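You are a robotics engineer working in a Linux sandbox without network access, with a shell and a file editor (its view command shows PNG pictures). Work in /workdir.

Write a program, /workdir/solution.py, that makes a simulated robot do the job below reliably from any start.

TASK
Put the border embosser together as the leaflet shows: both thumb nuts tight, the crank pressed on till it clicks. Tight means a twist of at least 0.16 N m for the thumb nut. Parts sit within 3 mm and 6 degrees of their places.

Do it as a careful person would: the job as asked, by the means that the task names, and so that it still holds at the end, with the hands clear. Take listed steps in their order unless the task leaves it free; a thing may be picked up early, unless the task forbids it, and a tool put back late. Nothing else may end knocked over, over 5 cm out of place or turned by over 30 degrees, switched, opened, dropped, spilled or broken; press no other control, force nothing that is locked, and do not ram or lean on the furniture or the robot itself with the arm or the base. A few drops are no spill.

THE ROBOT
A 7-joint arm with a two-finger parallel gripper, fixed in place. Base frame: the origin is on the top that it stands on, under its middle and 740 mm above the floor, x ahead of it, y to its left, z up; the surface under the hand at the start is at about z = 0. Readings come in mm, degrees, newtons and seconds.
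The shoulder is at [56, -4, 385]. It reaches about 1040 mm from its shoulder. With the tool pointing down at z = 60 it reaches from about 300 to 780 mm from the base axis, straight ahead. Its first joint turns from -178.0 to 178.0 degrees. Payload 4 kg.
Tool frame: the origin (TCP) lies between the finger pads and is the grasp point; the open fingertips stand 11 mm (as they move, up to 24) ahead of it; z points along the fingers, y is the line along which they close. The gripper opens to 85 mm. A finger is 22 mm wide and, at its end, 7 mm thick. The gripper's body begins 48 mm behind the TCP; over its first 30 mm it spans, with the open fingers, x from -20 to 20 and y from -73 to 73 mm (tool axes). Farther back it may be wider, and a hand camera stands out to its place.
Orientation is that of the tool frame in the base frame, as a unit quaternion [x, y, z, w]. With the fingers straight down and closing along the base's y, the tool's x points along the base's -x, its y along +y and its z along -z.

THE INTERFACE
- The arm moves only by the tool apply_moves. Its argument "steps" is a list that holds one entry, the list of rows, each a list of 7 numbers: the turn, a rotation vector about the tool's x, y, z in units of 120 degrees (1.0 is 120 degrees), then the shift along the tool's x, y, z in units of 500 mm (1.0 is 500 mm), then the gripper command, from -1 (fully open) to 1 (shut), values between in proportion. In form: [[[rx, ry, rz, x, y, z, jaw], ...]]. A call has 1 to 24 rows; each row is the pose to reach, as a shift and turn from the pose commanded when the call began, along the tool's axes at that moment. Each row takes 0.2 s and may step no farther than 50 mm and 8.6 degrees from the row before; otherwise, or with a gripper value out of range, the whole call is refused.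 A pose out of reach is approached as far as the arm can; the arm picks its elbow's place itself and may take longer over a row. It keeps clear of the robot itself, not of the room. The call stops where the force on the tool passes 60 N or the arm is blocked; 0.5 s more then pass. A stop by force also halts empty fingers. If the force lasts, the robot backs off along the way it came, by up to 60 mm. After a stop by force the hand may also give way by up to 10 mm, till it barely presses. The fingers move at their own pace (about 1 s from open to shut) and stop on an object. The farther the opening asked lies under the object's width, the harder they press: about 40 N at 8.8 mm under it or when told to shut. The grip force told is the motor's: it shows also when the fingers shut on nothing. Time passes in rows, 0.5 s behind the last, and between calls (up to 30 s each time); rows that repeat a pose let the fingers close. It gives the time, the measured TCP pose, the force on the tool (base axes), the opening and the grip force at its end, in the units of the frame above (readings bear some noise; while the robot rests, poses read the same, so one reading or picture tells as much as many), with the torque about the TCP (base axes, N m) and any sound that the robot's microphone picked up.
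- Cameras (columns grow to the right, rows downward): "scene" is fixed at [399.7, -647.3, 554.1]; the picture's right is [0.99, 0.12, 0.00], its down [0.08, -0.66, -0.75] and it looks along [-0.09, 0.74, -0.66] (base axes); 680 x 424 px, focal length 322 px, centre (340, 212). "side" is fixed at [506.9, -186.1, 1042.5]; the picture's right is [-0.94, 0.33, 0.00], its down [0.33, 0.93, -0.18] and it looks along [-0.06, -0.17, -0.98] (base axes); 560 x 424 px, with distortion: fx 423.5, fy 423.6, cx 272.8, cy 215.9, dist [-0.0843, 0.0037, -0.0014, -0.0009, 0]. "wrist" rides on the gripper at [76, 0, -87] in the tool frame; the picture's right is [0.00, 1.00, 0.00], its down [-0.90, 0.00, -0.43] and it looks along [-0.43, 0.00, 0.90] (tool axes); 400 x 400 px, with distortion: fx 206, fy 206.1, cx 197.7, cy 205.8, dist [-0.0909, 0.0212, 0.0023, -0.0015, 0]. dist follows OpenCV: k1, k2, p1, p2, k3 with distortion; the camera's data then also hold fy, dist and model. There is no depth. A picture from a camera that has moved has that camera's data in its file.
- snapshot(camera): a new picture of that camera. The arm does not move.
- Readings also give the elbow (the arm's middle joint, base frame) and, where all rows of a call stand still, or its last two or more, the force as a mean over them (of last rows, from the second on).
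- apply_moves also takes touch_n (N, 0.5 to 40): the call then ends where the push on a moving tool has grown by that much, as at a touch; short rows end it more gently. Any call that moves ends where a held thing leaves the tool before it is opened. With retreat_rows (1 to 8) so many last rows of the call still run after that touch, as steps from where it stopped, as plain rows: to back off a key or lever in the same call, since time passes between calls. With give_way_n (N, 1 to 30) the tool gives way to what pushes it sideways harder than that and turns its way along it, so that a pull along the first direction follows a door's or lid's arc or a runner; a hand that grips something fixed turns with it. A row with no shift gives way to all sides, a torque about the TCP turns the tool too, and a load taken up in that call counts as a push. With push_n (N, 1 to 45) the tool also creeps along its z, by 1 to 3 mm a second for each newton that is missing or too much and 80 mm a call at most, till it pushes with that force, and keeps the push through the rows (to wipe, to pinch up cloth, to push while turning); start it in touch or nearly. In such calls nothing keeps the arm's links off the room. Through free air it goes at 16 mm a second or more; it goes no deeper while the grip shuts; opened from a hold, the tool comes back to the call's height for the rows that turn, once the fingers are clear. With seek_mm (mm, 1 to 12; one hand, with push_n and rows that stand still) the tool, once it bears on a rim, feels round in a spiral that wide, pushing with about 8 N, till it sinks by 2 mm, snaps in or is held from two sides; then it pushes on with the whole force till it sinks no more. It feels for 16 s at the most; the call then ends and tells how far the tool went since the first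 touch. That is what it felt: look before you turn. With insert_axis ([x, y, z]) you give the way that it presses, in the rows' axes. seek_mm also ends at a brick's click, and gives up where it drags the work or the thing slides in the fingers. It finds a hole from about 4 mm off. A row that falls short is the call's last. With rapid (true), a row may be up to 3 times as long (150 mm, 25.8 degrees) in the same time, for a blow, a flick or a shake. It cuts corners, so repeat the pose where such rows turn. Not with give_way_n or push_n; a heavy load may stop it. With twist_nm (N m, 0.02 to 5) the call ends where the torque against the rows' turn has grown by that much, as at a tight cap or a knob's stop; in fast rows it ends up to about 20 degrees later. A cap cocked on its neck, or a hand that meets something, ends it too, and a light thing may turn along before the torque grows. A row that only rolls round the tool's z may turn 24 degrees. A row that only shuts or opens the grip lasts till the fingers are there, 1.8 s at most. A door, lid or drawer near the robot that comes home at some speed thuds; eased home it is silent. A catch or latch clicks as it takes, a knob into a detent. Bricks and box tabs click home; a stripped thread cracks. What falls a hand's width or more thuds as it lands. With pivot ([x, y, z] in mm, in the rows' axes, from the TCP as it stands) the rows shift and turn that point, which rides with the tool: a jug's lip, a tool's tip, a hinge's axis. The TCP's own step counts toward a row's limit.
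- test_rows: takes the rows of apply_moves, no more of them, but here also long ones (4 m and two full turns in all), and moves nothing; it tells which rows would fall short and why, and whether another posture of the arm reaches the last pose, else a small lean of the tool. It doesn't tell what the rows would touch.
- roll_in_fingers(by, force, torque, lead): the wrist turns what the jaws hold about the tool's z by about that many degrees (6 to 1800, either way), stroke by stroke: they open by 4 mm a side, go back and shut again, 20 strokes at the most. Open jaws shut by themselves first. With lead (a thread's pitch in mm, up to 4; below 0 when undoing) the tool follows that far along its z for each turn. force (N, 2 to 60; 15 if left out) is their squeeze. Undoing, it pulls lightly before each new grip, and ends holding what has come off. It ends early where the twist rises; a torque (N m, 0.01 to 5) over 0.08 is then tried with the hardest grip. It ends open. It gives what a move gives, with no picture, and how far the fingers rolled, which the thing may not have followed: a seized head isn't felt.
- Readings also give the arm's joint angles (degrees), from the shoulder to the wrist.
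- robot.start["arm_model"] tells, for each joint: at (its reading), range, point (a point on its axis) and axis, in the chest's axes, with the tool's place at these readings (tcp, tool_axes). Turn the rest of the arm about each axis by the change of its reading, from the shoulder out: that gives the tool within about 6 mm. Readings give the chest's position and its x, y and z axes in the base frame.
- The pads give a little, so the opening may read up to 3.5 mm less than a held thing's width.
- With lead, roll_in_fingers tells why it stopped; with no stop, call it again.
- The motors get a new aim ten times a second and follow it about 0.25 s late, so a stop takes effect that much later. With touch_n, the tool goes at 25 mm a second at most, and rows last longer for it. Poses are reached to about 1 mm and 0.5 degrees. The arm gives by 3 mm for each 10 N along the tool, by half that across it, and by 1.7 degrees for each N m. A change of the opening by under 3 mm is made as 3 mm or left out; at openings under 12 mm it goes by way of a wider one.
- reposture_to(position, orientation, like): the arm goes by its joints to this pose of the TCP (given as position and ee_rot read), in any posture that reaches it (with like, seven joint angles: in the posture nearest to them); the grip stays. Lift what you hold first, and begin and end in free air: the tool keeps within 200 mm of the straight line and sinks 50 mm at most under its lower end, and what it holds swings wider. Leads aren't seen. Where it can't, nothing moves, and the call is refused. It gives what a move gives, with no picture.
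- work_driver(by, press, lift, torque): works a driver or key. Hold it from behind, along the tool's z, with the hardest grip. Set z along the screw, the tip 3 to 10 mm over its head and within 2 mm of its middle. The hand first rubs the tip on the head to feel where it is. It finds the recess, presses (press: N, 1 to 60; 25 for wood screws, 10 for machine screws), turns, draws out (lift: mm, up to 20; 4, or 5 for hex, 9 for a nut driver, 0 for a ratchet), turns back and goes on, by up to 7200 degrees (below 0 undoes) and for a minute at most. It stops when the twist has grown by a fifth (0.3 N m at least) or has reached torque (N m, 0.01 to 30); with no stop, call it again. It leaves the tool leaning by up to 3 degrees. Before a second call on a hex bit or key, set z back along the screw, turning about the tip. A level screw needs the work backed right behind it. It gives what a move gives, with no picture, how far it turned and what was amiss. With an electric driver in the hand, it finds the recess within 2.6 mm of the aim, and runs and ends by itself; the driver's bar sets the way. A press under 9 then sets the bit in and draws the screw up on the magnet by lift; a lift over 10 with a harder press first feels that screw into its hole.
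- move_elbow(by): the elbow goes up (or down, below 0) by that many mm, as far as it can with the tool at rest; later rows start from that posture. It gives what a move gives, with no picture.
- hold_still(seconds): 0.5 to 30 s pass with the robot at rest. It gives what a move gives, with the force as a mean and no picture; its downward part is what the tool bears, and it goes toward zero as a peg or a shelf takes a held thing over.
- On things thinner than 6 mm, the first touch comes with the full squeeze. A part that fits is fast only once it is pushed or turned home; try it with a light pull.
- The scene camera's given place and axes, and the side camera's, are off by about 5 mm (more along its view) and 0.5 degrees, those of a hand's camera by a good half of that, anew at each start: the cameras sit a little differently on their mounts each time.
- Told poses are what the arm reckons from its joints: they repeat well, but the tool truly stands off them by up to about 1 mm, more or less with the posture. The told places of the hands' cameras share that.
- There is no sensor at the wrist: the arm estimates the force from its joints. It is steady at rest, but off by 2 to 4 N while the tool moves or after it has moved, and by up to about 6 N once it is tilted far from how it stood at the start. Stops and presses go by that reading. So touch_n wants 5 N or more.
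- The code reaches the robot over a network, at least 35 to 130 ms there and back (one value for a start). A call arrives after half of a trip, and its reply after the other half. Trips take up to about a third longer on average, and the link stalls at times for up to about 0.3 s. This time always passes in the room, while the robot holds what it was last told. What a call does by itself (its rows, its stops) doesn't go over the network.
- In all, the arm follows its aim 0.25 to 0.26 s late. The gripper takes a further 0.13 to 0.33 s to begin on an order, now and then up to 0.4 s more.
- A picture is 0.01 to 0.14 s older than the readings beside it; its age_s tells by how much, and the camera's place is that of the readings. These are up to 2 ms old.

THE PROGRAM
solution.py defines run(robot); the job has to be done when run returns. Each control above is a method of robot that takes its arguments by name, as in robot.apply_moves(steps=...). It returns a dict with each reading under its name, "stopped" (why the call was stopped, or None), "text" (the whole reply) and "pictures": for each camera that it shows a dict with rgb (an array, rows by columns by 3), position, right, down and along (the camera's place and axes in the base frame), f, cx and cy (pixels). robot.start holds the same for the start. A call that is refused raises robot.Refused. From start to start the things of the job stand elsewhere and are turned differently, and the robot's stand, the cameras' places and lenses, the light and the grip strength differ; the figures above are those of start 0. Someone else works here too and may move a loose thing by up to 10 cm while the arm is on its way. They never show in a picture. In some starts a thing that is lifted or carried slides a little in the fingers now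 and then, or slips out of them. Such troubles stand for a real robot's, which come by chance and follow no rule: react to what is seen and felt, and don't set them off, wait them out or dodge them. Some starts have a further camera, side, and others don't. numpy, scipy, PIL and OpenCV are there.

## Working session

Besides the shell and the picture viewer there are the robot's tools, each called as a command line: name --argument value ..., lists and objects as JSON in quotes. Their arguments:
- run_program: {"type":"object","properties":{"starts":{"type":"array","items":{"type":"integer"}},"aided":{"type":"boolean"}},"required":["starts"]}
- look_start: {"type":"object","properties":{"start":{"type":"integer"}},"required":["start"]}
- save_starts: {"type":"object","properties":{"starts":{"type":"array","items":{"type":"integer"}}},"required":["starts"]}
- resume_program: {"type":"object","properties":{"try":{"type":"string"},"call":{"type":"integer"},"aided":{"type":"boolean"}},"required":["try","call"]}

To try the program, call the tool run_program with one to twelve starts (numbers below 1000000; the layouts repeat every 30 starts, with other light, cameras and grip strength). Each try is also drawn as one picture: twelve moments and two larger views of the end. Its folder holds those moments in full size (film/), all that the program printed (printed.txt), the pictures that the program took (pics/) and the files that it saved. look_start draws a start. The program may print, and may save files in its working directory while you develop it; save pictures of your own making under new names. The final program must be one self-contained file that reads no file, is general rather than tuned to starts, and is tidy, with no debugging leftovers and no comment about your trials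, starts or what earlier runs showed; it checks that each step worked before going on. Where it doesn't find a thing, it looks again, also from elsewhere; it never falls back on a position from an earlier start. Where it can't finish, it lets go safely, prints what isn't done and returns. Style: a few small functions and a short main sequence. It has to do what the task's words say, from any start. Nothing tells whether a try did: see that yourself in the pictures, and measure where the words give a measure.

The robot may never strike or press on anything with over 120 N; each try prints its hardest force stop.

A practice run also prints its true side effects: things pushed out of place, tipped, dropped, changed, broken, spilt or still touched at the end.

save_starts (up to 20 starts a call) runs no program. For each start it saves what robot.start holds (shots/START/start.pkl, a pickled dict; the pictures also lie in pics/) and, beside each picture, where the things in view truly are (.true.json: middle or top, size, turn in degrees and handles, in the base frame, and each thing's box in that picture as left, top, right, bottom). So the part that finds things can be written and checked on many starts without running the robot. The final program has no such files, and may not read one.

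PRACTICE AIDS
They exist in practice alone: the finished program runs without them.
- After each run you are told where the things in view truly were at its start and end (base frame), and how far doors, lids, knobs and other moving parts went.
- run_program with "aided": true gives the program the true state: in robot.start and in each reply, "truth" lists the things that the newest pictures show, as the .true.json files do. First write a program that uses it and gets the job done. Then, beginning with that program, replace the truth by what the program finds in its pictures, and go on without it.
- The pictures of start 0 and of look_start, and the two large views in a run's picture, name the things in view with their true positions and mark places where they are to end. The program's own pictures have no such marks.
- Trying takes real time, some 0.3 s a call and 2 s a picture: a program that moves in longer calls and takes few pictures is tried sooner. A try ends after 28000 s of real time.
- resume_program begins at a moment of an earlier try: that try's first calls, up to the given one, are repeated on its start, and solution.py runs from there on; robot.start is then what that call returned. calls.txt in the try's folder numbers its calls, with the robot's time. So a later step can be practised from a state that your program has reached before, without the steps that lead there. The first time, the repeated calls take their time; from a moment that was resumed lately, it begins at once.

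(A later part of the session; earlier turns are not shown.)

```bash
cd /workdir && cat src/g_table.py src/h_plan.py
```

```text
# ---------------------------------------------------------------- what is on the table

def find_kit(views):
    """Rough poses of the board with the base and the plate on it, the likeliest first."""
    for view in views:
        view.expect([])
    places = []
    for point in apart(spots(views, "teal", np.eye(4), np.arange(-300, 1000, 8), np.arange(-900, 900, 8), [24], 4), 15, 4):
        turns = [pose((*point[:2], MAT_TOP), (0, 0, yaw)) for yaw in range(0, 360, 15)]
        places.append(narrow_down(LAID_OUT, views, search(LAID_OUT, views, turns, grid(100, 10))[0], (30, 12)))
    return search(LAID_OUT, views, places, np.zeros((1, 3))) if places else []


class Table:
    """The things found so far, and where they are."""

    def __init__(self, frame):
        self.board, self.blocks, self.base = (Thing(shape, frame) for shape in (BOARD, BLOCKS, BASE))
        self.leaflet = Thing(LEAFLET_ROOM, frame)
        self.room = [Thing(WALL_TOPS, frame), Thing(ROBOT, np.eye(4))]
        self.fitted, self.loose = {}, [Thing(PLATE, frame @ HOLDERS[0].place)]

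    @property
    def parts(self):
        return [*self.fitted.values(), *self.loose]

    @property
    def park(self):
        """A tool pose high over the kit."""
        out = (self.board.middle - SHOULDER) * (1, 1, 0)
        return downward(SHOULDER + unit(out) * np.clip(np.linalg.norm(out), 400, 560) - 45 * UP)

    def things(self, but=None):
        return [each for each in (self.board, self.blocks, self.base, self.leaflet, *self.room, *self.parts) if each is not but]

    def show(self, views, but=None):
        """Tells the views what else they hold."""
        for view in views:
            view.expect(self.things(but))

    def nearest_views(self, views, point, but=None):
        """Up to three views that show the point, the nearest first."""
        showing = [view for view in views if view.at(view.clear, view.project(point))
                   and not any(each.hides(point[None], view.pose[:3, 3])[0] for each in self.things(but))]
        return sorted(showing, key=lambda view: np.linalg.norm(view.pose[:3, 3] - point))[:3]

    def missing(self, kind):
        """How many such parts are neither fitted nor clearly seen."""
        sure = [*self.fitted.values(), *(each for each in self.loose if each.share > 0.35)]
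        return max(0, STOCK[kind] - sum(each.shape is kind for each in sure))

    def mat_colour(self, views):
        points = apply(self.board.pose, BOARD.patches[:, :3])
        return np.median(np.vstack([view.at(view.image, pixels)[view.at(view.clear, pixels) > 0]
                                    for view in views for pixels in [view.project(points)]]), axis=0)

    def find_board(self, views):
        self.show(views, self.blocks)
        place = refine(BLOCKS, views, narrow_down(BLOCKS, views, self.board.pose, (30, 4), (6, 1)), LEVEL)
        self.board.pose = self.blocks.pose = place

    def find_leaflet(self, views):
        self.show(views, self.leaflet)
        lean = shift(z=-MAT_TOP) @ spin(x=63.2)
        place = narrow_down(LEAFLET, views, self.board.pose @ shift(y=150) @ lean, (100, 24), (40, 12), (12, 3))
        self.leaflet = Thing(LEAFLET, refine(LEAFLET, views, place, LEVEL))

    def find_base(self, views):
        """Measures the base anew, with all that is fitted to it; tells whether the views show it."""
        self.show(views, self.base)
        best = Thing(BASE, refine(BASE, views, self.base.pose, LEVEL + np.eye(6) / 2, (3, 2, 1.5)))
        best.share = rate(BASE, views, best.pose)
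        for stages in (((12, 8), (4, 2)), ((110, 40), (30, 12), (8, 3))):
            place = refine(BASE, views, narrow_down(BASE, views, self.base.pose, *stages), LEVEL)
            best = max(best, Thing(BASE, place, rate(BASE, views, place)), key=lambda each: each.share + 0.03 * (each is best))
            if best.share > 0.33:
                break
        self.base.share = best.share
        if best.share > 0.25:
            change = levelled(best.pose, MAT_TOP) @ inverse(self.base.pose)
            for each in (self.base, *self.fitted.values()):
                each.pose = change @ each.pose
        return best.share > 0.25

    def floors(self, kind, point):
        """The heights at which a part near this point may lie."""
        heights = Relief([self.board, self.blocks, self.base, *self.fitted.values()], point, 2, count=int(2 * kind.radius) + 20).heights
        levels, counts = np.unique(np.round(heights[4:-4, 4:-4] * 2) / 2, return_counts=True)
        levels = levels[counts > 60].tolist()
        return levels + [MAT_TOP / 2] * (0 in levels and MAT_TOP in levels)

    def fit(self, kind, views, point, guesses=()):
        """The likeliest pose of such a part with its paint near the point; rest and upright are preferred."""
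        def best(rests, heights):
            return search(kind, views, shift(*point[:2]) @ rests, grid(40 if kind is PLATE else 18, 2, heights))

        def fitted(places, stiffness):
            places = [refine(kind, views, place, stiffness) for place in places]
            return sorted((Thing(kind, place, rate(kind, views, place)) for place in places), key=lambda each: -each.share)
        floors = self.floors(kind, point)
        lying = fitted([place for rests in kind.lies for floor in floors for place in best(rests, [floor])[:2]], LEVEL)
        leaning = fitted([*guesses, *(each.pose for each in lying[:2]), *(best(rests, floors)[0] for rests in kind.leans)], FREE)
        return max(lying + leaning, key=lambda each: each.share + 0.05 * (each in lying) + 0.025 * (tilt_of(each.pose) < 1))

    def may_hold(self, point):
        """Whether a part can be at this point: not behind the leaflet, and high up only over the base."""
        aside, _, before = apply(inverse(self.leaflet.pose), point)
        return (abs(aside) > 225 or before > 0) and (point[2] < 60 or np.linalg.norm((point - self.base.middle)[:2]) < 90)

    def candidates(self, views):
        """What may be the missing parts, the likeliest first."""
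        self.show(views)
        parts = []
        for kind in filter(self.missing, STOCK):
            points = spots(views, kind.paint, self.board.pose, np.arange(-560, 560, 3), np.arange(-240, 340, 3),
                           (16, 28, 52, 84), 8 if kind is PLATE else 1.7)
            for point in apart(filter(self.may_hold, points), 15, self.missing(kind) + 6):
                near = self.nearest_views(views, point)
                parts += [self.fit(kind, near, point)] if near else []
        return sorted((each for each in parts if each.share > 0.12), key=lambda each: -each.share)

    def is_new(self, part):
        """Whether the part is clear of the base and the known parts."""
        return ((abs(apply(inverse(self.base.pose), part.middle)) > (82, 46, 13.5)).any() and self.may_hold(part.middle * (1, 1, 0))
                and all(np.linalg.norm(part.middle - each.middle) > 13 for each in self.parts))

    def review(self, part, views):
        """Fits a loose part anew, or forgets it; tells whether it is there."""
        self.show(views, part)
        found = self.fit(part.shape, views, apply(part.pose, part.shape.mark), [part.pose])
        part.pose, part.share = found.pose, found.share
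        self.loose.remove(part)
        if part.share > 0.22 and self.is_new(part):
            self.loose.append(part)
        return part in self.loose

    def is_gone(self, part, views):
        """Whether the views show the part's place well, and little of the part in it."""
        views = self.nearest_views(views, part.middle, part)
        if not views:
            return False
        self.show(views, part)
        place = refine(part.shape, views, part.pose, LEVEL + np.eye(6), (2, 1.5))
        found, shown, _ = sum(view.rate(part.shape, place) for view in views)
        return shown > 800 and found < 0.12 * shown

    def sits(self, part, views):
        """Whether the part is at its place, and not a little above it."""
        self.show(views, part)
        kind = part.shape
        places = [refine(kind, views, shift(z=lift) @ part.pose, LEVEL * 0.1 + FREE, (3, 2, 1.5)) for lift in (0, 3.5)]
        found = max((Thing(kind, each, rate(kind, views, each)) for each in places), key=lambda each: each.share)
        off = found.middle - part.middle
        return found.share > 0.18 and np.linalg.norm(off[:2]) < 2.5 and abs(off[2]) < 2.2

    def free_spots(self, part):
        """Level poses on the mat with room all round, within easy reach."""
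        points = apply(self.board.pose, lattice(range(-300, 301, 10), range(-160, 61, 10), [0]))
        others = np.vstack([apply(each.pose, each.shape.points)
                            for each in (self.blocks, self.base, *self.loose) if each is not part])
        room = cKDTree(others[:, :2]).query(points[:, :2])[0]
        worth = (np.minimum(room, 60) - abs(np.linalg.norm((points - SHOULDER)[:, :2], axis=1) - 470) / 12
                 - np.linalg.norm(points - part.middle, axis=1) / 40)
        points = [points[k] for k in np.argsort(-worth) if room[k] > part.shape.radius + 8]
        return [pose(point, (0, 0, heading(point - SHOULDER))) for point in apart(points, 60, 3)]


def find_held(kind, view, tool, held):
    """Where a part lies in the fingers (tool axes), given where it lay; it may have slid down."""
    stiffness = np.diag((1.5, 2, 0.7, 10, 1.5, 10)) @ np.kron(np.eye(2), tool[:3, :3].T)
    slid = search(kind, [view], [tool @ held], lattice([0], [0], np.arange(-12, 4, 1.0)))[0]
    places = [refine(kind, [view], place, stiffness, (2.5, 2, 1.5)) for place in (tool @ held, slid)]
    shares = [rate(kind, [view], place) + bonus for place, bonus in zip(places, (0.03, 0))]
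    return inverse(tool) @ places[np.argmax(shares)]


# ---------------------------------------------------------------- how to take a part

Goal = collections.namedtuple("Goal", "seat host cost")
Stance = collections.namedtuple("Stance", "cost turn gap goal")
Plan = collections.namedtuple("Plan", "cost width grip pick put")
MARGINS = ((4, 7, 0), (2, 4.5, 0.7), (1, 2.5, 2))  # room beside the hand, gap at each pad, cost


@functools.cache
def grips(kind, holds):
    """Ways to hold a part: pitch, width, tool poses in the part's axes that differ by a shift, and their costs."""
    out = []
    for pitch in sorted(range(-175, 176, 7), key=abs):
        for x, low, high, width, turn in kind.holds[:holds]:
            tool = spin(y=180 + pitch)
            tips = lattice(range(-12, 13, 2), [0], np.arange(low - 10.5, high + 11, 1 if high - low < 20 else 2))
            line = (lattice([0], [0], steps(low, high, 0.5)) - tips[:, None]) @ tool[:3, :3]
            on_pad = (abs(line[..., 0]) < 10) & (line[..., 2] < -0.3) & (line[..., 2] > -36)
            length = on_pad.mean(1) * (high - low)
            aside, deep = (abs((line * on_pad[..., None]).sum(1))[:, ::2] / np.maximum(on_pad.sum(1), 1)[:, None]).T
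            costs = abs(pitch) / 15 + 3 * (1 - np.minimum(length / min(22, high - low), 1)) + aside / 4 + deep / 100
            keep = length > min(9, 0.55 * (high - low))
            out.append((pitch, width, np.array([shift(x) @ spin(z=turn) @ shift(*tip) @ tool @ shift(z=-tip_depth(width))
                                                for tip in tips[keep]]), costs[keep]))
    return out


class Site:
    """A part at a pose among the other things: where it is taken or where it is put."""

    def __init__(self, kind, place, others, flips, goal=None):
        self.place, self.goal = place, goal
        self.things, self.reliefs = [*others, Thing(kind, place)], {}
        self.wide = Relief(others, place[:3, 3], 64, 8, 150)
        level = 0 if kind.period or tilt_of(place) < 3 else heading(place[2, :2])
        self.turns = [spin(z=level + yaw) @ flip for yaw in range(0, 360, kind.period or 15) for flip in flips]

    def relief(self, margin):
        if margin not in self.reliefs:
            self.reliefs[margin] = Relief(self.things, self.place[:3, 3], margin)
        return self.reliefs[margin]

    def stances(self, width, tools):
        """For each of the grips, the cheapest way to stand the hand there."""
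        best = [Stance(np.inf, None, None, None)] * len(tools)
        for cost, turn in sorted(self.within_reach(tools[len(tools) // 2]), key=lambda each: each[0]):
            placed = self.place @ turn @ tools
            for margin, gap, extra in MARGINS:
                open_to = [k for k, each in enumerate(best) if each.cost > cost + extra]
                hand = hand_points(width + 2 * gap) + (0, 0, tip_depth(width) - tip_depth(width + 2 * gap))
                points = hand @ placed[0, :3, :3].T + placed[open_to, None, :3, 3]
                for k in np.compress(self.relief(margin).clearance(points) > 1.2, open_to):
                    best[k] = Stance(cost + extra, turn, gap, self.goal)
        return best

    def within_reach(self, grip):
        for turn in self.turns:
            tool = self.place @ turn @ grip
            lean, wrist = 180 - tilt_of(tool), apply(tool, (0, 0, -WRIST))
            if (lean < 72 and abs(tool[2, 1]) < 0.5 and all(reachable(shift(z=lift) @ tool) for lift in (0, 50, 110))
                    and self.wide.clearance(np.linspace(wrist, elbow_for(wrist), 9)[:6]) > 55):
                yield (lean / 45) ** 2 + 3 * abs(tool[2, 1]) + (roll_of(tool) / 130) ** 2, turn


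def best_plan(options, here, targets, steepest, jitter):
    """The cheapest grip that suits both the part's place and one of the targets."""
    best = Plan(np.inf, *[None] * 4)
    for pitch, width, tools, costs in options:
        if abs(pitch) > steepest or abs(pitch) / 15 > best.cost:
            break
        picks = here.stances(width, tools)
        usable = [k for k, pick in enumerate(picks) if costs[k] + pick.cost < best.cost]
        for target in targets if usable else ():
            luck = jitter() + target.goal.cost
            for k, put in zip(usable, target.stances(width, tools[usable])):
                cost = costs[k] + picks[k].cost + put.cost + luck
                if cost < best.cost:
                    best = Plan(cost, width, tools[k], picks[k], put)
    return best if best.grip is not None else None


def halfway_goals(table, part):
    """Places to put a part down for a new grip: upright ones, and ones where it lies."""
    kind, spots_ = part.shape, [inverse(table.board.pose) @ each for each in table.free_spots(part)]
    turns = [spin(z=yaw) for yaw in range(0, kind.period or 1, 45)]
    upright = ([seat for seat in HOLDERS if seat.kind is kind]
               or [Seat(kind, spot @ turn) for spot in spots_ for turn in turns])
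    roll = 0 if not kind.period else heading(-part.pose[2, :2] * (1, -1)) if 45 < tilt_of(part.pose) < 135 else 90
    lying = [[Goal(Seat(kind, spot @ shift(z=1.5) @ kind.resting(spin(z=yaw) @ spin(y=tilt) @ spin(z=roll))), table.board, 0)
              for spot in spots_[:2] for yaw in (80, -80, 55, -55)]
             for tilt in ((100, 180) if tilt_of(part.pose) > 135 else (90,))]
    return [Goal(seat, table.board, (kind is CRANK) * abs(heading(seat.place[:3, 0])) / 150) for seat in upright], *lying


def plan_move(table, part, seat, jitter):
    """How to take a part and where to put it: in its seat if one grip will do, else halfway there."""
    kind, others = part.shape, table.things(part)
    here = Site(kind, part.pose, others, kind.flips)
    direct = [Goal(seat, table.base, 0)] if seat else []
    for goals in (direct, *halfway_goals(table, part)):
        holds, steepest = (2, 22) if goals is direct else (None, 180)
        targets = [Site(kind, goal.host.pose @ goal.seat.place, others, [np.eye(4)], goal) for goal in goals]
        plan = best_plan(grips(kind, holds), here, targets, steepest, jitter) if targets else None
        if plan:
            return plan
    raise Failed(f"there is no way to take the {kind.name}")


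def vantage(table, point, spots_, load, start):
    """Tool poses, turned alike, that have the point at these places in tool axes and in plain view."""
    relief = Relief(table.things(), point, 15, 4, 250)
    across = np.cross(unit((point - SHOULDER) * (1, 1, 0)), UP)
    marks = point + grid(8, 8)
    options = []
    for lean, roll in itertools.product((0, 15, -15, 30, 45), range(-120, 121, 30)):
        turn = spin(*across * lean) @ shift(*-point) @ downward(point, roll)
        tools = [shift(*point) @ turn @ shift(*-np.array(spot)) for spot in spots_]
        lifts = [max(0, 12 - relief.clearance(apply(tool, load)), CRUISE - apply(tool, load)[:, 2].min()) for tool in tools]
        tools = [shift(z=lift) @ tool for lift, tool in zip(lifts, tools)]
        if all(map(reachable, tools)):
            hidden = np.mean([np.any([each.hides(marks, apply(tool, EYE)) for each in table.things()
                                      if np.linalg.norm(each.middle - point) > 12], axis=0) for tool in tools])
            options.append((abs(lean) / 15 + max(lifts) / 30 + 6 * hidden + abs(roll - roll_of(start)) / 120 + abs(roll) / 200, tools))
    return min(options, key=lambda each: each[0])[1] if options else []
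```

```bash
cd /workdir && cat src/i_work.py src/j_job.py; cat hooks.py
```

```text
# ---------------------------------------------------------------- looking and handling

FAR, NEAR = [(-50, 0, 190)], [(-20, -45, 110), (-20, 45, 110)]  # where a thing is kept, in tool axes, to look at it


class Worker:
    """The arm with its wrist camera, and what it knows of the table."""

    def __init__(self, robot):
        self.robot, self.arm = robot, Arm(robot)
        self.camera = Camera(robot.start["pictures"]["wrist"], self.arm.pose[:3, 3])
        self.table, self.chance = None, np.random.default_rng(0)

    def look(self):
        self.arm.settle()
        return View(self.robot.snapshot(camera="wrist")["pictures"]["wrist"], self.camera, self.arm.pose, self.arm.opening)

    def travel(self, goal, part=None, held=None):
        """Goes over all things to the goal, or to as far above it as they require."""
        arm = self.arm
        load = hand_points(round(max(arm.jaws, arm.opening)))
        if part:
            load = np.vstack([load, apply(held, part.shape.points)])
        relief = Relief(self.table.things(part), self.table.board.middle, 15, 4, 500)
        for last_try in (False, True):
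            way = way_over(relief, arm.pose, goal, load, CARRY if part else CRUISE)
            rows = between(arm.pose, way[0]) + [way[0]] + thinned(way, 45) + [way[-1]]
            if not arm.twisted and arm.can_follow(rows):
                break
            if last_try:
                raise Failed("a place is out of reach")
            arm.recentre(self.table.park)
        if not arm.follow(rows):
            raise Failed("the arm was stopped on its way")

    def look_at(self, point, spots_):
        self.arm.jaws = OPEN
        tools = vantage(self.table, point, spots_, hand_points(OPEN), self.arm.pose)
        views = []
        for tool in sorted(tools, key=lambda each: distance(each, self.arm.pose)):
            self.travel(tool)
            views.append(self.look())
        return views

    def find_table(self):
        """Finds the kit in the start's pictures, or else in new ones, and checks it from above."""
        views = [View(each, Camera(each, each["position"])) for each in self.robot.start["pictures"].values()]
        over = self.arm.pose[:3, 3] * (1, 1, 0) + 380 * UP
        for roll in (0, 120, -120, None):
            for frame in find_kit(views)[:2]:
                self.table = Table(frame)
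                self.arm.recentre(self.table.park)
                view = self.look()
                self.table.show([view], self.table.base)
                self.table = Table(narrow_down(BASE, [view], frame, (50, 12), (12, 4)))
                self.camera.gains = MAT_COLOUR / self.table.mat_colour([view])
                if self.table.find_base([self.look()]):
                    return
            if roll is not None:
                self.arm.recentre(downward(over, roll))
                views = [self.look()]
        raise Failed("the kit was not found")

    def learn_camera(self):
        """Looks at the base from four sides to learn how the wrist camera sits and sees colours."""
        base, views = self.table.base.pose, []
        for roll, pitch, place in ((-100, 0, (-60, -25, 117)), (0, 12, (0, 0, 150)), (0, 0, (0, -70, 117)), (100, 0, (60, -25, 117))):
            self.travel(downward(apply(base, place), roll) @ spin(y=pitch))
            views.append(self.look())
        self.table = Table(calibrate(self.camera, views, base))
        self.camera.gains = MAT_COLOUR / self.table.mat_colour(views)

    def survey(self):
        """Pictures of the whole board and the table round it, each time from a little elsewhere."""
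        points = lattice((-120, 90), range(-360, 361, 180), [0])[:, [1, 0, 2]][[0, 1, 2, 3, 4, 9, 8, 7, 6, 5]]
        points[:, :2] += self.chance.uniform(-30, 30, 2)
        return [view for point in apply(self.table.board.pose, points) for view in self.look_at(point, FAR)]

    def take_stock(self):
        """Forgets the parts that are gone and looks for all that are missing."""
        table, views = self.table, self.survey()
        if table.leaflet.shape is LEAFLET_ROOM:
            table.find_leaflet(views)
            table.find_board(views)
        table.find_base(table.nearest_views(views, table.base.middle, table.base) or views)
        table.loose = [part for part in table.loose if not table.is_gone(part, views)]
        tried = []
        for least in (0.42, 0):
            for part in table.candidates(views):
                seen = any(kind is part.shape and np.linalg.norm(part.middle - middle) < 13 for kind, middle in tried)
                if part.share > least and table.missing(part.shape) and table.is_new(part) and not seen:
                    tried.append((part.shape, part.middle))
                    table.loose.append(part)
                    if part.share < 0.38:
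                        self.inspect(part)

    def get_ready(self):
        self.find_table()
        self.learn_camera()
        self.take_stock()

    def inspect(self, part):
        """Measures a loose part and its neighbours from close by; tells whether it is there."""
        views = self.look_at(part.middle, NEAR)
        for other in list(self.table.loose):
            if other is not part and np.linalg.norm(other.middle - part.middle) < 45 + other.shape.radius:
                if len(self.table.nearest_views(views, other.middle, other)) == 2:
                    self.table.review(other, views)
        return self.table.review(part, views)

    def locate(self, kind):
        """A loose part of this kind, measured from close by; one that is doubtful and gave trouble sets off a search."""
        for searched in (False, True):
            if searched:
                self.take_stock()
            for part in sorted(self.table.loose, key=lambda each: tilt_of(each.pose) / 200 + each.tries / 10 - each.share):
                if part.shape is kind and part in self.table.loose and self.inspect(part):
                    if searched or not part.tries or not self.table.missing(kind):
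                        return part
        raise Failed(f"no {kind.name} was found")

    def pick(self, part, plan):
        """Grips the part; returns its pose in tool axes."""
        arm, kind = self.arm, part.shape
        part.pose = part.pose @ plan.pick.turn
        self.travel(part.pose @ plan.grip)
        view = self.look()
        if self.table.is_gone(part, [view]):
            raise Failed(f"the {kind.name} is no longer there")
        part.pose = refine(kind, [view], part.pose, LEVEL + np.eye(6) * 2, (2, 1.5))
        tool = part.pose @ plan.grip
        arm.jaws = plan.width + 2 * plan.pick.gap
        arm.follow([shift(z=arm.pose[2, 3] - tool[2, 3]) @ tool] * 3)
        arm.follow(between(arm.pose, tool, 10) + [tool], touch_n=8)
        if distance(arm.pose, tool) > 2.5:
            raise Failed(f"the fingers met something above the {kind.name}")
        arm.grip(plan.width - 9)
        if abs(arm.opening - plan.width + 0.7) > 2.5:
            raise Failed(f"the fingers did not close on the {kind.name}")
        held = inverse(plan.grip)
        return shift(*(inverse(arm.pose) @ part.pose - held)[:3, 3] * (1, 0, 1)) @ held

    def put(self, part, held, stance):
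        """Carries the held part to the stance's goal and lowers it home."""
        arm, (seat, host, _) = self.arm, stance.goal
        aim = lambda: host.pose @ seat.place @ stance.turn @ inverse(held)
        aside = shift(*host.pose[:3, 0] * seat.aside)
        hover = aside @ shift(z=seat.depth + 8 + 25 * bool(seat.aside))
        self.travel(hover @ aim(), part, held)
        for _ in range(3):
            if not arm.follow(between(arm.pose, hover @ aim(), 10), touch_n=8) or not arm.holding:
                raise Failed(f"the {part.shape.name} did not get to its place")
            view = self.look()
            self.table.show([view], part)
            held = find_held(part.shape, view, arm.pose, held)
            part.pose = arm.pose @ held
            if host is self.table.base and not self.table.find_base([view]):
                raise Failed("the base is not where it was")
            if self.lower(aim(), seat, aside):
                part.pose = arm.pose @ held
                return
            arm.move(shift(z=seat.depth + 4) @ aim(), 8)
        raise Failed(f"the {part.shape.name} did not go in")

    def lower(self, tool, seat, aside):
        """Lowers the tool till it touches, and feels for the hole if that is too early; tells whether it got there."""
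        arm, mouth, under = self.arm, shift(z=seat.depth + 4) @ tool, shift(z=-3) @ tool
        allowed = min(4.5, 0.6 * seat.depth) or 8
        too_high = lambda: arm.holding and arm.pose[2, 3] - tool[2, 3] > allowed
        arm.follow(between(arm.pose, aside @ mouth, 6) + [aside @ mouth, mouth, mouth] + between(mouth, under, 4), touch_n=7)
        for _ in range(2):
            if too_high():
                arm.move(under, 3, touch_n=7)
        if seat.depth and too_high():
            arm.follow([arm.pose] * 3, push_n=12, seek_mm=4, insert_axis=(-arm.pose[2, :3]).tolist())
        return arm.holding and not too_high()

    def come_down_on(self, seat, height):
        """Brings the upright tool slowly to this height over a seat; tells whether it met nothing."""
        tool = downward(apply(self.table.base.pose @ seat.place, (0, 0, height)))
        self.travel(shift(z=30) @ tool)
        over = shift(z=self.arm.pose[2, 3] - tool[2, 3]) @ tool
        return self.arm.follow([over] * 2 + between(over, tool, 5) + [tool], touch_n=8) or distance(self.arm.pose, tool) < 2

    def let_go(self, opening):
        """Opens the fingers where they are and draws them straight up."""
        arm = self.arm
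        arm.grip(max(opening, arm.opening))
        arm.move(shift(z=max(45, 125 - arm.pose[2, 3])) @ arm.pose, 12)
        arm.jaws = OPEN

    def move_part(self, part, plan):
        """Takes the part to the plan's goal; if it will not go there, it is put back."""
        gap = plan.pick.gap
        try:
            held = self.pick(part, plan)
            source = self.arm.pose
            try:
                self.arm.rise(12, 6)
                self.put(part, held, plan.put)
                gap = plan.put.gap
            except Failed:
                if self.arm.holding:
                    self.travel(source, part, held)
                    self.arm.move(source, 6, touch_n=7)
                part.pose = self.arm.pose @ held
                raise
        finally:
            self.let_go(plan.width + 2 * gap)

    def check_base(self, views):
        """Measures the base in these views, or else from farther off; returns views that show it."""
        for _ in range(3):
            if self.table.find_base(views):
                return views
            views = self.look_at(self.table.base.middle + self.chance.uniform(-30, 30, 3) * (1, 1, 0), FAR + NEAR)
        raise Failed("the base was lost from sight")

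    def confirm(self, number, sunk=0.0):
        """Looks whether a part sits in this seat, and notes it; till the plate is on, parts may also get lost."""
        table, (kind, place, *_) = self.table, SEATS[number]
        part = Thing(kind, table.base.pose @ shift(z=-sunk) @ place)
        table.fitted[number] = part
        loose, table.loose = table.loose, [each for each in table.loose if np.linalg.norm(each.middle - part.middle) > 13]
        views = self.check_base(self.look_at(part.middle, NEAR))
        if not table.sits(part, views):
            del table.fitted[number]
            table.loose = loose
        if all(each.shape is not PLATE for each in table.fitted.values()):
            table.fitted = {k: each for k, each in table.fitted.items() if k == number or not table.is_gone(each, views)}
        return number in table.fitted

    def stand_back(self):
        self.let_go(self.arm.opening)
        self.arm.recentre(self.table.park)


# ---------------------------------------------------------------- the job

def fill_seat(worker, number):
    """Brings a part into this seat, by way of other places where it needs a new grip."""
    seat, trouble = SEATS[number], "it does not sit right"
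    for _ in range(12):
        try:
            part = worker.locate(seat.kind)
            part.tries += 1
            plan = plan_move(worker.table, part, seat, lambda: worker.chance.uniform(0, 1.5) * (part.tries > 1))
            worker.move_part(part, plan)
            if plan.put.goal.seat is not seat:
                part.tries -= 1
                continue
        except Failed as error:
            trouble = error
        if worker.confirm(number):
            return
    raise Failed(f"the {seat.kind.name} is not in its place: {trouble}")


def tighten(worker, number):
    """Screws the nut down till the torque has stopped the hand three times running."""
    arm = worker.arm
    for _ in range(3):
        arm.jaws, stops = 40, []
        if worker.come_down_on(SEATS[number], 1.5 + tip_depth(28)):
            while len(stops) < 7 and stops[-3:] != [True] * 3:
                stops.append(arm.screw(720, NUT_TORQUE))
        worker.let_go(40)
        if worker.confirm(number, NUT_RUN) and stops[-3:] == [True] * 3:
            return
    raise Failed("a thumb nut is not tight")


def press_crank(worker, number):
    """Presses on the hub with shut fingers till the crank clicks."""
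    arm = worker.arm
    for push in (35, 42, 45):
        arm.grip(0)
        worker.come_down_on(SEATS[number], 15 + tip_depth(0))
        arm.follow([arm.pose] * 12, push_n=push)
        worker.let_go(0)
        if worker.confirm(number, CRANK_RUN) and any("snap" in sound or "click" in sound for sound in arm.heard):
            return
    raise Failed("the crank has not clicked home")


def assemble(worker):
    """Fills the seats in the leaflet's order, going back to any that has lost its part."""
    for _ in range(len(SEATS) + 6):
        number = min(set(range(len(SEATS))) - set(worker.table.fitted))
        worker.arm.heard.clear()
        fill_seat(worker, number)
        if SEATS[number].kind is NUT:
            tighten(worker, number)
        if SEATS[number].kind is CRANK:
            return press_crank(worker, number)
    raise Failed("the parts do not stay in their places")


def run(robot):
    worker = Worker(robot)
    try:
        worker.get_ready()
        assemble(worker)
    except (Failed, robot.Refused) as error:
        print("The embosser is not finished:", error)
    if worker.table:
        worker.stand_back()




# ================= development hooks
import builtins,pickle,time,traceback,os
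np.set_printoptions(precision=1,suppress=True,linewidth=220)
def log(*a): builtins.print(*a,file=open('log.txt','a'))
class G: calls=0; truth=[]; w=None; t=0; pics=0; last=None
NAMES={n:v for n,v in list(globals().items()) if isinstance(v,Shape)}
def nm(shape): return next(n for n,v in NAMES.items() if v is shape)
def side(r):
    w=apply(pose(r['position'],Rotation.from_quat(r['ee_rot']).as_matrix()),(0,0,-WRIST)); return (r['elbow']-SHOULDER)@np.cross(UP,unit((w-SHOULDER)*(1,1,0)))
class Spy:
    def __init__(s,r): s.r=r; s.start=r.start; s.Refused=r.Refused
    def __getattr__(s,n):
        def f(**k):
            G.calls+=1
            try: r=getattr(s.r,n)(**k)
            except s.Refused as e: log(f'  #{G.calls} REFUSED',n,e); raise
            G.t=r.get('time_s',G.t)
            if n=='snapshot': G.truth=r.get('truth',[])
            ex={a:b for a,b in r.items() if a not in ('time_s','position','ee_rot','wrist_force','moment','opening','finger_force','joint angles','elbow','chest position','chest axes','text','pictures','truth','stopped','mean force','stops so far') and 'hardest press' not in a and 'joints allow' not in a and 'stopped in' not in a}
            if 'elbow' in r and G.w and G.w.table:
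                e=apply(inverse(G.w.table.board.pose),r['elbow'])
                if e[0]>570 and e[2]<680 or e[1]>400 and e[2]<400: log(f'  #{G.calls} ELBOW',e,r['joint angles'])
            if n=='test_rows':
                if 'every row' not in r['text']: log(f'  #{G.calls} test:',r['text'][:200].replace('\n',' '))
            elif n!='snapshot' and (ex or n=='reposture_to' or r.get('stopped') and 'as much as was asked' not in r['stopped'] and 'torque grew' not in r['stopped']): log(f'  #{G.calls}',n,{a:b for a,b in k.items() if a in('touch_n','push_n','twist_nm')},(r.get('stopped') or '')[:90],ex,'F',r.get('wrist_force'))
            return r
        return f
def tru(part):
    key={'BRASS':'brass','RUBBER':'rubber'}.get(nm(part.shape),nm(part.shape).lower())
    c=[t for t in G.truth if key in t['name']]
    if not c: return ''
    t=min(c,key=lambda t:np.linalg.norm(t['centre']-part.middle)); return f" [err {part.middle-t['centre']} t{t['tilt']}]"
def desc(p): return f"{nm(p.shape)} {apply(inverse(G.w.table.base.pose),p.middle)} t{tilt_of(p.pose):.0f} s{p.share:.2f}"+tru(p)
def state():
    w=G.w; t=w.table; f=lambda x:(nm(x.shape),x.pose,x.share)
    return dict(mount=w.camera.mount,gains=w.camera.gains,jaws=w.arm.jaws,calls=G.calls,table=t and dict(board=f(t.board),blocks=f(t.blocks),base=f(t.base),leaflet=f(t.leaflet),loose=[f(p) for p in t.loose],fitted={k:f(p) for k,p in t.fitted.items()}))
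def restore(d):
    f=lambda x:Thing(NAMES[x[0]],x[1],x[2]); d=d['table']; t=Table(d['board'][1])
    t.board,t.blocks,t.base,t.leaflet=(f(d[k]) for k in('board','blocks','base','leaflet')); t.loose=[f(x) for x in d['loose']]; t.fitted={k:f(x) for k,x in d['fitted'].items()}; return t
def hook(owner,name,after=None,before=None):
    old=owner[name] if isinstance(owner,dict) else getattr(owner,name)
    def new(*a,**k):
        if before: before(*a,**k)
        try: r=old(*a,**k)
        except Failed as e:
            if not getattr(e,'seen',0): log(f'  #{G.calls} FAILED in {name}: {e}; pos',G.w.arm.pose[:3,3],'op',G.w.arm.opening); e.seen=1
            raise
        if after: after(r,*a,**k)
        return r
    if isinstance(owner,dict): owner[name]=new
    else: setattr(owner,name,new)
def saw(v,w):
    v.n=G.calls; pickle.dump(dict(pic={**v.picture,'rgb':cv2.imencode('.png',v.picture['rgb'])[1]},pose=w.arm.pose,opening=w.arm.opening,truth=G.truth,state=state()),open(f'v{G.calls:04d}.pk','wb'))
def mark(tag):
    def f(w,n=''): pickle.dump(state(),open(f's{G.calls:04d}.pk','wb')); log(f'#{G.calls} t{G.t:.0f} cpu{time.process_time():.0f} == {tag} {n}')
    return f
def planned(pl,table,part,seat,j):
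    g=pl.put.goal; log(f"  plan {'seat' if g.host is table.base else 'stage %s t%.0f'%(g.seat.place[:3,3],tilt_of(g.seat.place))} cost {pl.cost:.1f} w{pl.width} tip {apply(pl.grip,(0,0,tip_depth(pl.width)))} lean {180-tilt_of(part.pose@pl.pick.turn@pl.grip):.0f}/{180-tilt_of(g.seat.place@pl.put.turn@pl.grip):.0f} gaps {pl.pick.gap}/{pl.put.gap}")
gl=globals()
hook(Worker,'look',saw)
for n in ('travel','put','move_part','locate','find_table','check_base'): hook(Worker,n)
hook(Worker,'learn_camera',lambda r,w:log('  base',w.table.base.pose[:3,3],'%.1f'%heading(w.table.base.pose[:3,0]),'mount',w.camera.mount[:3,3],turn_of(w.camera.mount),'gains',w.camera.gains.round(2).tolist()))
hook(Worker,'take_stock',lambda r,w:log('  stock:',*[desc(p).split(' [err')[0]+';' for p in w.table.loose],'MISSING',[k.name for k in STOCK if w.table.missing(k)],'leaflet',(inverse(w.table.board.pose)@w.table.leaflet.pose)[:3,3]),mark('stock'))
hook(Table,'review',lambda r,t,p,v:log(f'  #{G.calls} review',desc(p),'' if r else 'REJECTED'))
hook(Table,'is_gone',lambda r,t,p,v:r and log(f'  #{G.calls} GONE',desc(p)))
_rate=rate
def rate(shape,views,place):
    r=_rate(shape,views,place); G.rated=[*G.rated[-1:],(r,place)]; return r
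G.rated=[]
def sat(r,t,p,v):
    s,pl=max(G.rated,key=lambda x:x[0]); log(f'  #{G.calls} sits',r,apply(pl,p.shape.middle)-p.middle,'s%.2f'%s,tru(p),'base %.2f'%t.base.share)
hook(Table,'sits',sat)
def fb0(t,v): G.b0=t.base.pose
def fb(r,t,v):
    d=inverse(G.b0)@t.base.pose
    if t.base.share<0.36 or distance(d,np.eye(4))>1.5 or abs(heading(d[:3,0]))>1: log(f'  #{G.calls} BASE',r,len(v),'s%.2f'%t.base.share,d[:2,3],'%.1f'%heading(d[:3,0]),[(np.round(apply(inverse(t.base.pose),x['centre'])[:2],1),round(wrap(x['yaw']-heading(t.base.pose[:3,0])),1)) for x in G.truth if x['name']=='embosser base'])
hook(Table,'find_base',fb,fb0)
hook(Worker,'pick',lambda r,w,p,pl:log(f'  #{G.calls} picked off',(r-inverse(pl.grip))[:3,3],'op',w.arm.opening,w.arm.reply['finger_force']))
hook(gl,'find_held',lambda r,k,v,tool,h:log(f'  #{G.calls} held change',(r-h)[:3,3],'%.1f'%turn_of(r@inverse(h))[1],tru(Thing(k,tool@r))))
hook(Worker,'lower',lambda r,w,tool,seat,aside:log(f'  #{G.calls} lower',r,w.arm.pose[:3,3]-tool[:3,3]))
hook(gl,'plan_move',planned)
hook(gl,'fill_seat',None,mark('fill_seat'))
for n in ('tighten','press_crank'): hook(gl,n,None,lambda w,k,n=n:mark(n)(w,k))
_init=Worker.__init__
def init(s,robot): _init(s,robot); G.w=s
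Worker.__init__=init
def print(*a): log(*a); builtins.print(*a)
_run=run
def run(robot):
    try: _run(Spy(robot))
    except Exception: log(traceback.format_exc())
    log(f'#{G.calls} t{G.t:.0f} cpu{time.process_time():.0f} end')
```

```bash
cd /workdir && cat dev.py lg.py res.py ed.py d13.py build.sh; ls; ls runs | tail -30; df -h . | tail -1
```

```text
import pickle,glob,os,time,sys
from mont import mont
for _f in sorted(glob.glob('/workdir/src/[a-w]_*.py')): exec(compile(open(_f).read(),_f,'exec'))
np.set_printoptions(precision=2,suppress=True,linewidth=200)
def load(f): return pickle.load(open(f,'rb'))
def mkview(f,cam):
    d=load(f); return View(d['pic'],cam,d['pose'],d['opening'])
def setup(run):
    T=load(run+'/all.tru'); pl=[t for t in T if t['name']=='bridge plate'][0]
    base=pose([*pl['centre'][:2],8],[0,0,pl['yaw']])@shift(y=102)
    d=load(run+'/cal1.pkl'); cam=Camera(d['pic'],d['pose'][:3,3])
    base=calibrate(cam,[mkview(f'{run}/cal{k}.pkl',cam) for k in range(3)],base)
    return T,cam,base
def crop(view,shape,place,size=250,half=None,text='',extra=()):
    _,q,_,_=view.lines(shape,place); c=(q.min(0)+q.max(0))/2; h=half or max(np.ptp(q,axis=0).max()*.7,12); sc=size/2/h
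    im=cv2.warpAffine(view.picture['rgb'][...,::-1],np.array([[sc,0,-sc*(c[0]-h)],[0,sc,-sc*(c[1]-h)]]),(size,size),flags=cv2.INTER_CUBIC)
    for u,ok in zip((q-c+h)*sc,view.at(view.clear,q)): cv2.circle(im,tuple(np.round(u).astype(int)),1,(0,255,0) if ok else (0,0,255),-1)
    for i,l in enumerate(text.split('\n')): cv2.putText(im,l,(2,12+13*i),0,.42,(0,255,255))
    return im
RUNS=sorted(glob.glob('/workdir/runs/00[89]_*'))
SH={'bush':BUSH,'nut':NUT,'brass':BRASS,'rubber':RUBBER,'guide':GUIDE,'sleeve':SLEEVE,'plate':PLATE,'crank':CRANK}
def kind_of(t):
    k=[s for s in SH if s in t['name']]; return k[0] if k else None
def setup2(run):
    f=run+'/setup.pk'
    if os.path.exists(f): return load(f)
    T,cam,base=setup(run); cam2=Camera(*(lambda d:(d['pic'],d['pose'][:3,3]))(load(run+'/cal1.pkl')))
    m0=cam2.mount; V=[mkview(g,cam2) for g in sorted(glob.glob(run+'/cal*.pkl')+glob.glob(run+'/hi*.pkl')+glob.glob(run+'/lo*.pkl'))]
    base=calibrate(cam2,V,base); pickle.dump((T,cam2.mount,base),open(f,'wb')); return T,cam2.mount,base
def rig(run):
    T,m,base=setup2(run); d=load(run+'/cal1.pkl'); cam=Camera(d['pic'],d['pose'][:3,3]); cam.mount=m; return T,cam,base
NAMES={n:v for n,v in list(globals().items()) if isinstance(v,Shape)}
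def nm(shape): return next(n for n,v in NAMES.items() if v is shape)
def restore(d):
    f=lambda x:Thing(NAMES[x[0]],x[1],x[2]); d=d['table']; t=Table(d['board'][1])
    t.board,t.blocks,t.base,t.leaflet=(f(d[k]) for k in('board','blocks','base','leaflet')); t.loose=[f(x) for x in d['loose']]; t.fitted={k:f(x) for k,x in d['fitted'].items()}; return t
def vload(f,cam=None):
    d=load(f); pic={**d['pic'],'rgb':cv2.imdecode(d['pic']['rgb'],1)}
    if cam is None: cam=Camera(pic,d['pose'][:3,3]); cam.mount=d['state']['mount']; cam.gains=d['state']['gains']
    v=View(pic,cam,d['pose'],d['opening']); v.d=d; v.tool=d['pose']; v.n=int(f[-7:-3]); return v
def views_of(run,a=0,b=99999): return [vload(f) for f in sorted(glob.glob(run+'/v*.pk')) if a<=int(f[-7:-3])<=b]
def sheet(V,cols=4,size=400,things=None,out='v/a.png'):
    ims=[]
    for v in V:
        im=cv2.resize(v.picture['rgb'][...,::-1],(size,size),interpolation=cv2.INTER_CUBIC)
        for t in (things or []):
            if apply(inverse(v.pose),t.middle)[2]>20:
                for q in v.lines(t.shape,t.pose)[1]: cv2.circle(im,tuple(np.round((q+.5)*size/400).astype(int)),0,(0,255,0),-1)
        cv2.putText(im,str(v.n),(3,14),0,.5,(0,255,255)); ims.append(im)
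    ims+=[ims[0]*0]*(-len(ims)%cols); cv2.imwrite(out,np.vstack([np.hstack(ims[k:k+cols]) for k in range(0,len(ims),cols)]))
# condensed view of run logs: only what is unusual
import sys,re,numpy as np
for run in sys.argv[1:]:
    print('=====',run); seat=''; el=[0]
    for l in open(run+'/log.txt'):
        l=l.rstrip(); vec=lambda pat:np.array(re.search(pat+r' ?\[([^\]]*)\]',l)[1].split(),float)
        if '== fill_seat' in l: seat='S'+l.split()[-1]; continue
        if '== stock' in l or '== tighten' in l or '== press' in l or l.startswith('  base'): continue
        if 'ELBOW' in l:
            el.append(1)
            if len(el)>4: continue
        if 'roll_in' in l: print('roll',re.search(r"rolled': ([-\d]+)",l)[1],'stop'*('torque' in l),l.split('fingers {}')[1].split('{')[0][:60]*('torque' not in l),re.findall('heard.{12}',l) or '',end='; '); continue
        if 'reposture_to' in l: continue
        l=re.sub(r'stopped in row \d+: |; the commanded[^{]*|the tool went since the first touch|apply_moves| F \[.*','',l)
        err=np.abs(vec('err')).max() if '[err' in l else 0
        if 'stock:' in l: l='  stock: '+' '.join(x for x in l.split('MISSING')[0][9:].split(';') if not re.search(r' t0 s0\.[3-9]',x))+' MISSING'+l.split('MISSING')[1].split('leaflet')[0]
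        elif ' review ' in l:
            T=re.search(r'\] t(\d+)\]',l); t=re.search(r'\] t(\d+) s(\S+)',l)
            if 'REJ' not in l and err<1.6 and (not T or abs(int(T[1])-int(t[1]))<6) and float(t[2])>0.26: continue
        elif 'plan seat' in l and 'gaps 7/7' in l or 'plan seat' in l and float(l.split()[3])<5: continue
        elif 'picked off' in l and np.abs(vec('off')).max()<1.6: continue
        elif 'held change' in l and err<1.6 and np.abs(vec('change')).max()<2: continue
        elif 'lower True' in l and np.abs(vec('True')).max()<2.5: continue
        elif 'sits True' in l and err<1.6 and float(re.search(r' s(\S+)',l.split(']',1)[1])[1])>0.25: continue
        l=re.sub(r' +',' ',l).replace('[ ','[')
        print(seat,l[:int(230)]); seat=''
# usage: python3 res.py RUN CALL [extra.py]  -> solution.py that resumes from the saved state
import sys,glob,pickle,base64,os
run,call=sys.argv[1],int(sys.argv[2])
f=f'runs/{run}/s{call:04d}.pk'
d=pickle.load(open(f,'rb')) if os.path.exists(f) else pickle.load(open(f'runs/{run}/v{call:04d}.pk','rb'))['state']
src=''.join(open(f).read() for f in sorted(glob.glob('src/[a-w]_*.py'))+['hooks.py'])
src+=f'''
import base64
ST=pickle.loads(base64.b64decode({base64.b64encode(pickle.dumps(d))!r}))
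G.calls={call}
def _rinit(s,robot):
    s.robot,s.arm=robot,Arm(robot); G.w=s
    pic=robot.snapshot(camera='wrist')['pictures']['wrist']
    class R: start=dict(robot.start,pictures=dict(wrist=pic))
    arm=s.arm; _init(s,R); s.robot,s.arm=robot,arm
    s.camera.mount,s.camera.gains,s.arm.jaws,s.table=ST['mount'],ST['gains'],ST['jaws'],restore(ST)
Worker.__init__=_rinit
Worker.get_ready=lambda s:None
'''
for x in sys.argv[3:]: src+=open(x).read()
open('solution.py','w').write(src)
def sub(p,*pairs):
    s=open(p).read()
    for a,b in zip(pairs[::2],pairs[1::2]):
        assert a in s,(p,a); s=s.replace(a,b)
    open(p,'w').write(s)
from dev import *
import json
def table_for(s):
    T={}
    for f in glob.glob(f'shots/{s}/pics/*.true.json'):
        for t in json.load(open(f))['things']: T[t['name'],tuple(t['centre'])]=t
    T=list(T.values()); pl=[t for t in T if 'plate' in t['name']][0]
    B=pose([*pl['centre'][:2],8],[0,0,pl['yaw']])@shift(y=102); W=Table(B); W.leaflet=Thing(LEAFLET,B@shift(0,170,-8)@spin(x=63.2))
    for t in T:
        if 'leaflet' in t['name']: W.leaflet.pose=pose((*t['centre'][:2],0),(0,0,t['yaw']))@shift(y=-96)@spin(x=63.2)
        k=kind_of(t)
        if k:
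            K=SH[k]; R=spin(z=t['yaw'])@(spin(x=t['tilt'])@spin(z=4) if k in('crank',) else spin(y=t['tilt']))
            P=shift(*t['centre'])@R@shift(*-K.middle)
            if t['tilt']==0: P[2,3]=t['foot_top_z'][0]
            W.loose.append(Thing(K,P))
    return W
for s in map(int,sys.argv[1:] if __name__=='__main__' else []):
    W=table_for(s); o=f'== {s}'; t0=time.time()
    for seat in SEATS:
        part=min((p for p in W.loose if p.shape is seat.kind),key=lambda p:tilt_of(p.pose)); o+=f' | {seat.kind.name.split()[-1][:5]} t{tilt_of(part.pose):.0f}:'
        for k in range(4):
            pl=plan_move(W,part,seat,lambda:0)
            if not pl: o+=' NONE'; break
            g=pl.put.goal; tp=part.pose@pl.pick.turn@pl.grip; part.pose=g.host.pose@g.seat.place
            if tilt_of(part.pose)>170: part.pose=shift(z=-1.5)@part.pose
            elif tilt_of(part.pose)>45: part.pose=nudged(seat.kind,part.pose,np.r_[0,0,-1.5-2*(tilt_of(part.pose)>95),unit(np.cross(UP,part.pose[:3,2]))*(90-tilt_of(part.pose))])
            tip=apply(pl.grip,(0,0,tip_depth(pl.width)))
            o+=f" {'D' if g.host is W.base else 'U' if tilt_of(part.pose)<1 else 'L'}{180-tilt_of(pl.grip):.0f}"+(f"/{180-tilt_of(tp):.0f}" if abs(tilt_of(tp)-tilt_of(pl.grip))>1 else '')+f" z{tip[2]:.0f}"+(f" g{pl.pick.gap}" if pl.pick.gap<7 else '')+(f" G{pl.put.gap}" if pl.put.gap<7 else '')
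            if g.host is W.base: break
        part.pose=W.base.pose@seat.place@shift(z=-8.2*(seat.kind is NUT)); W.loose.remove(part); W.fitted[len(W.fitted)]=part
    o='|'.join(x for x in o.split('|') if '=' in x or 'U' in x or 'L' in x or 'NONE' in x)
    print(o,'%.0fs'%(time.time()-t0),flush=True)
#!/bin/bash
cat "$@" > solution.py
b1.py
b2.py
b3.py
build.sh
cal.pkl
cams.py
d1.py
d10.py
d11.py
d12.py
d13.py
d14.py
d15.py
d16.py
d17.py
d18.py
d19.py
d2.py
d20.py
d21.py
d22.py
d23.py
d24.py
d25.py
d26.py
d27.py
d28.py
d29.py
d3.py
d4.py
d5.py
d6.py
d6b.py
d7.py
d8.py
d9.py
dev.py
ed.py
g1.py
g2.py
g3.py
geo.py
h1.py
hooks.py
l0
l1
leaf.py
lg.py
lib0.py
mont.py
old
paints.pk
pics
pv.py
res.py
runs
shots
solution.py
src
start0
t1.py
t2.py
t3.py
t4.py
t5.py
tab.py
v
w1.py
x0.py
x1.py
x2.py
xlib.py
xmodel.py
014_start52
015_start52
016_start2
016_start27
017_start0
017_start22
018_start0
018_start22
019_start22
020_start22
021_start0
022_start38
022_start41
022_start47
022_start48
023_start41
024_start41
025_start41
026_start62
026_start68
026_start70
026_start71
026_start72
026_start73
026_start74
026_start76
026_start77
026_start79
026_start80
026_start83
/dev/vda        252G  3.8G   78G   5% /
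```

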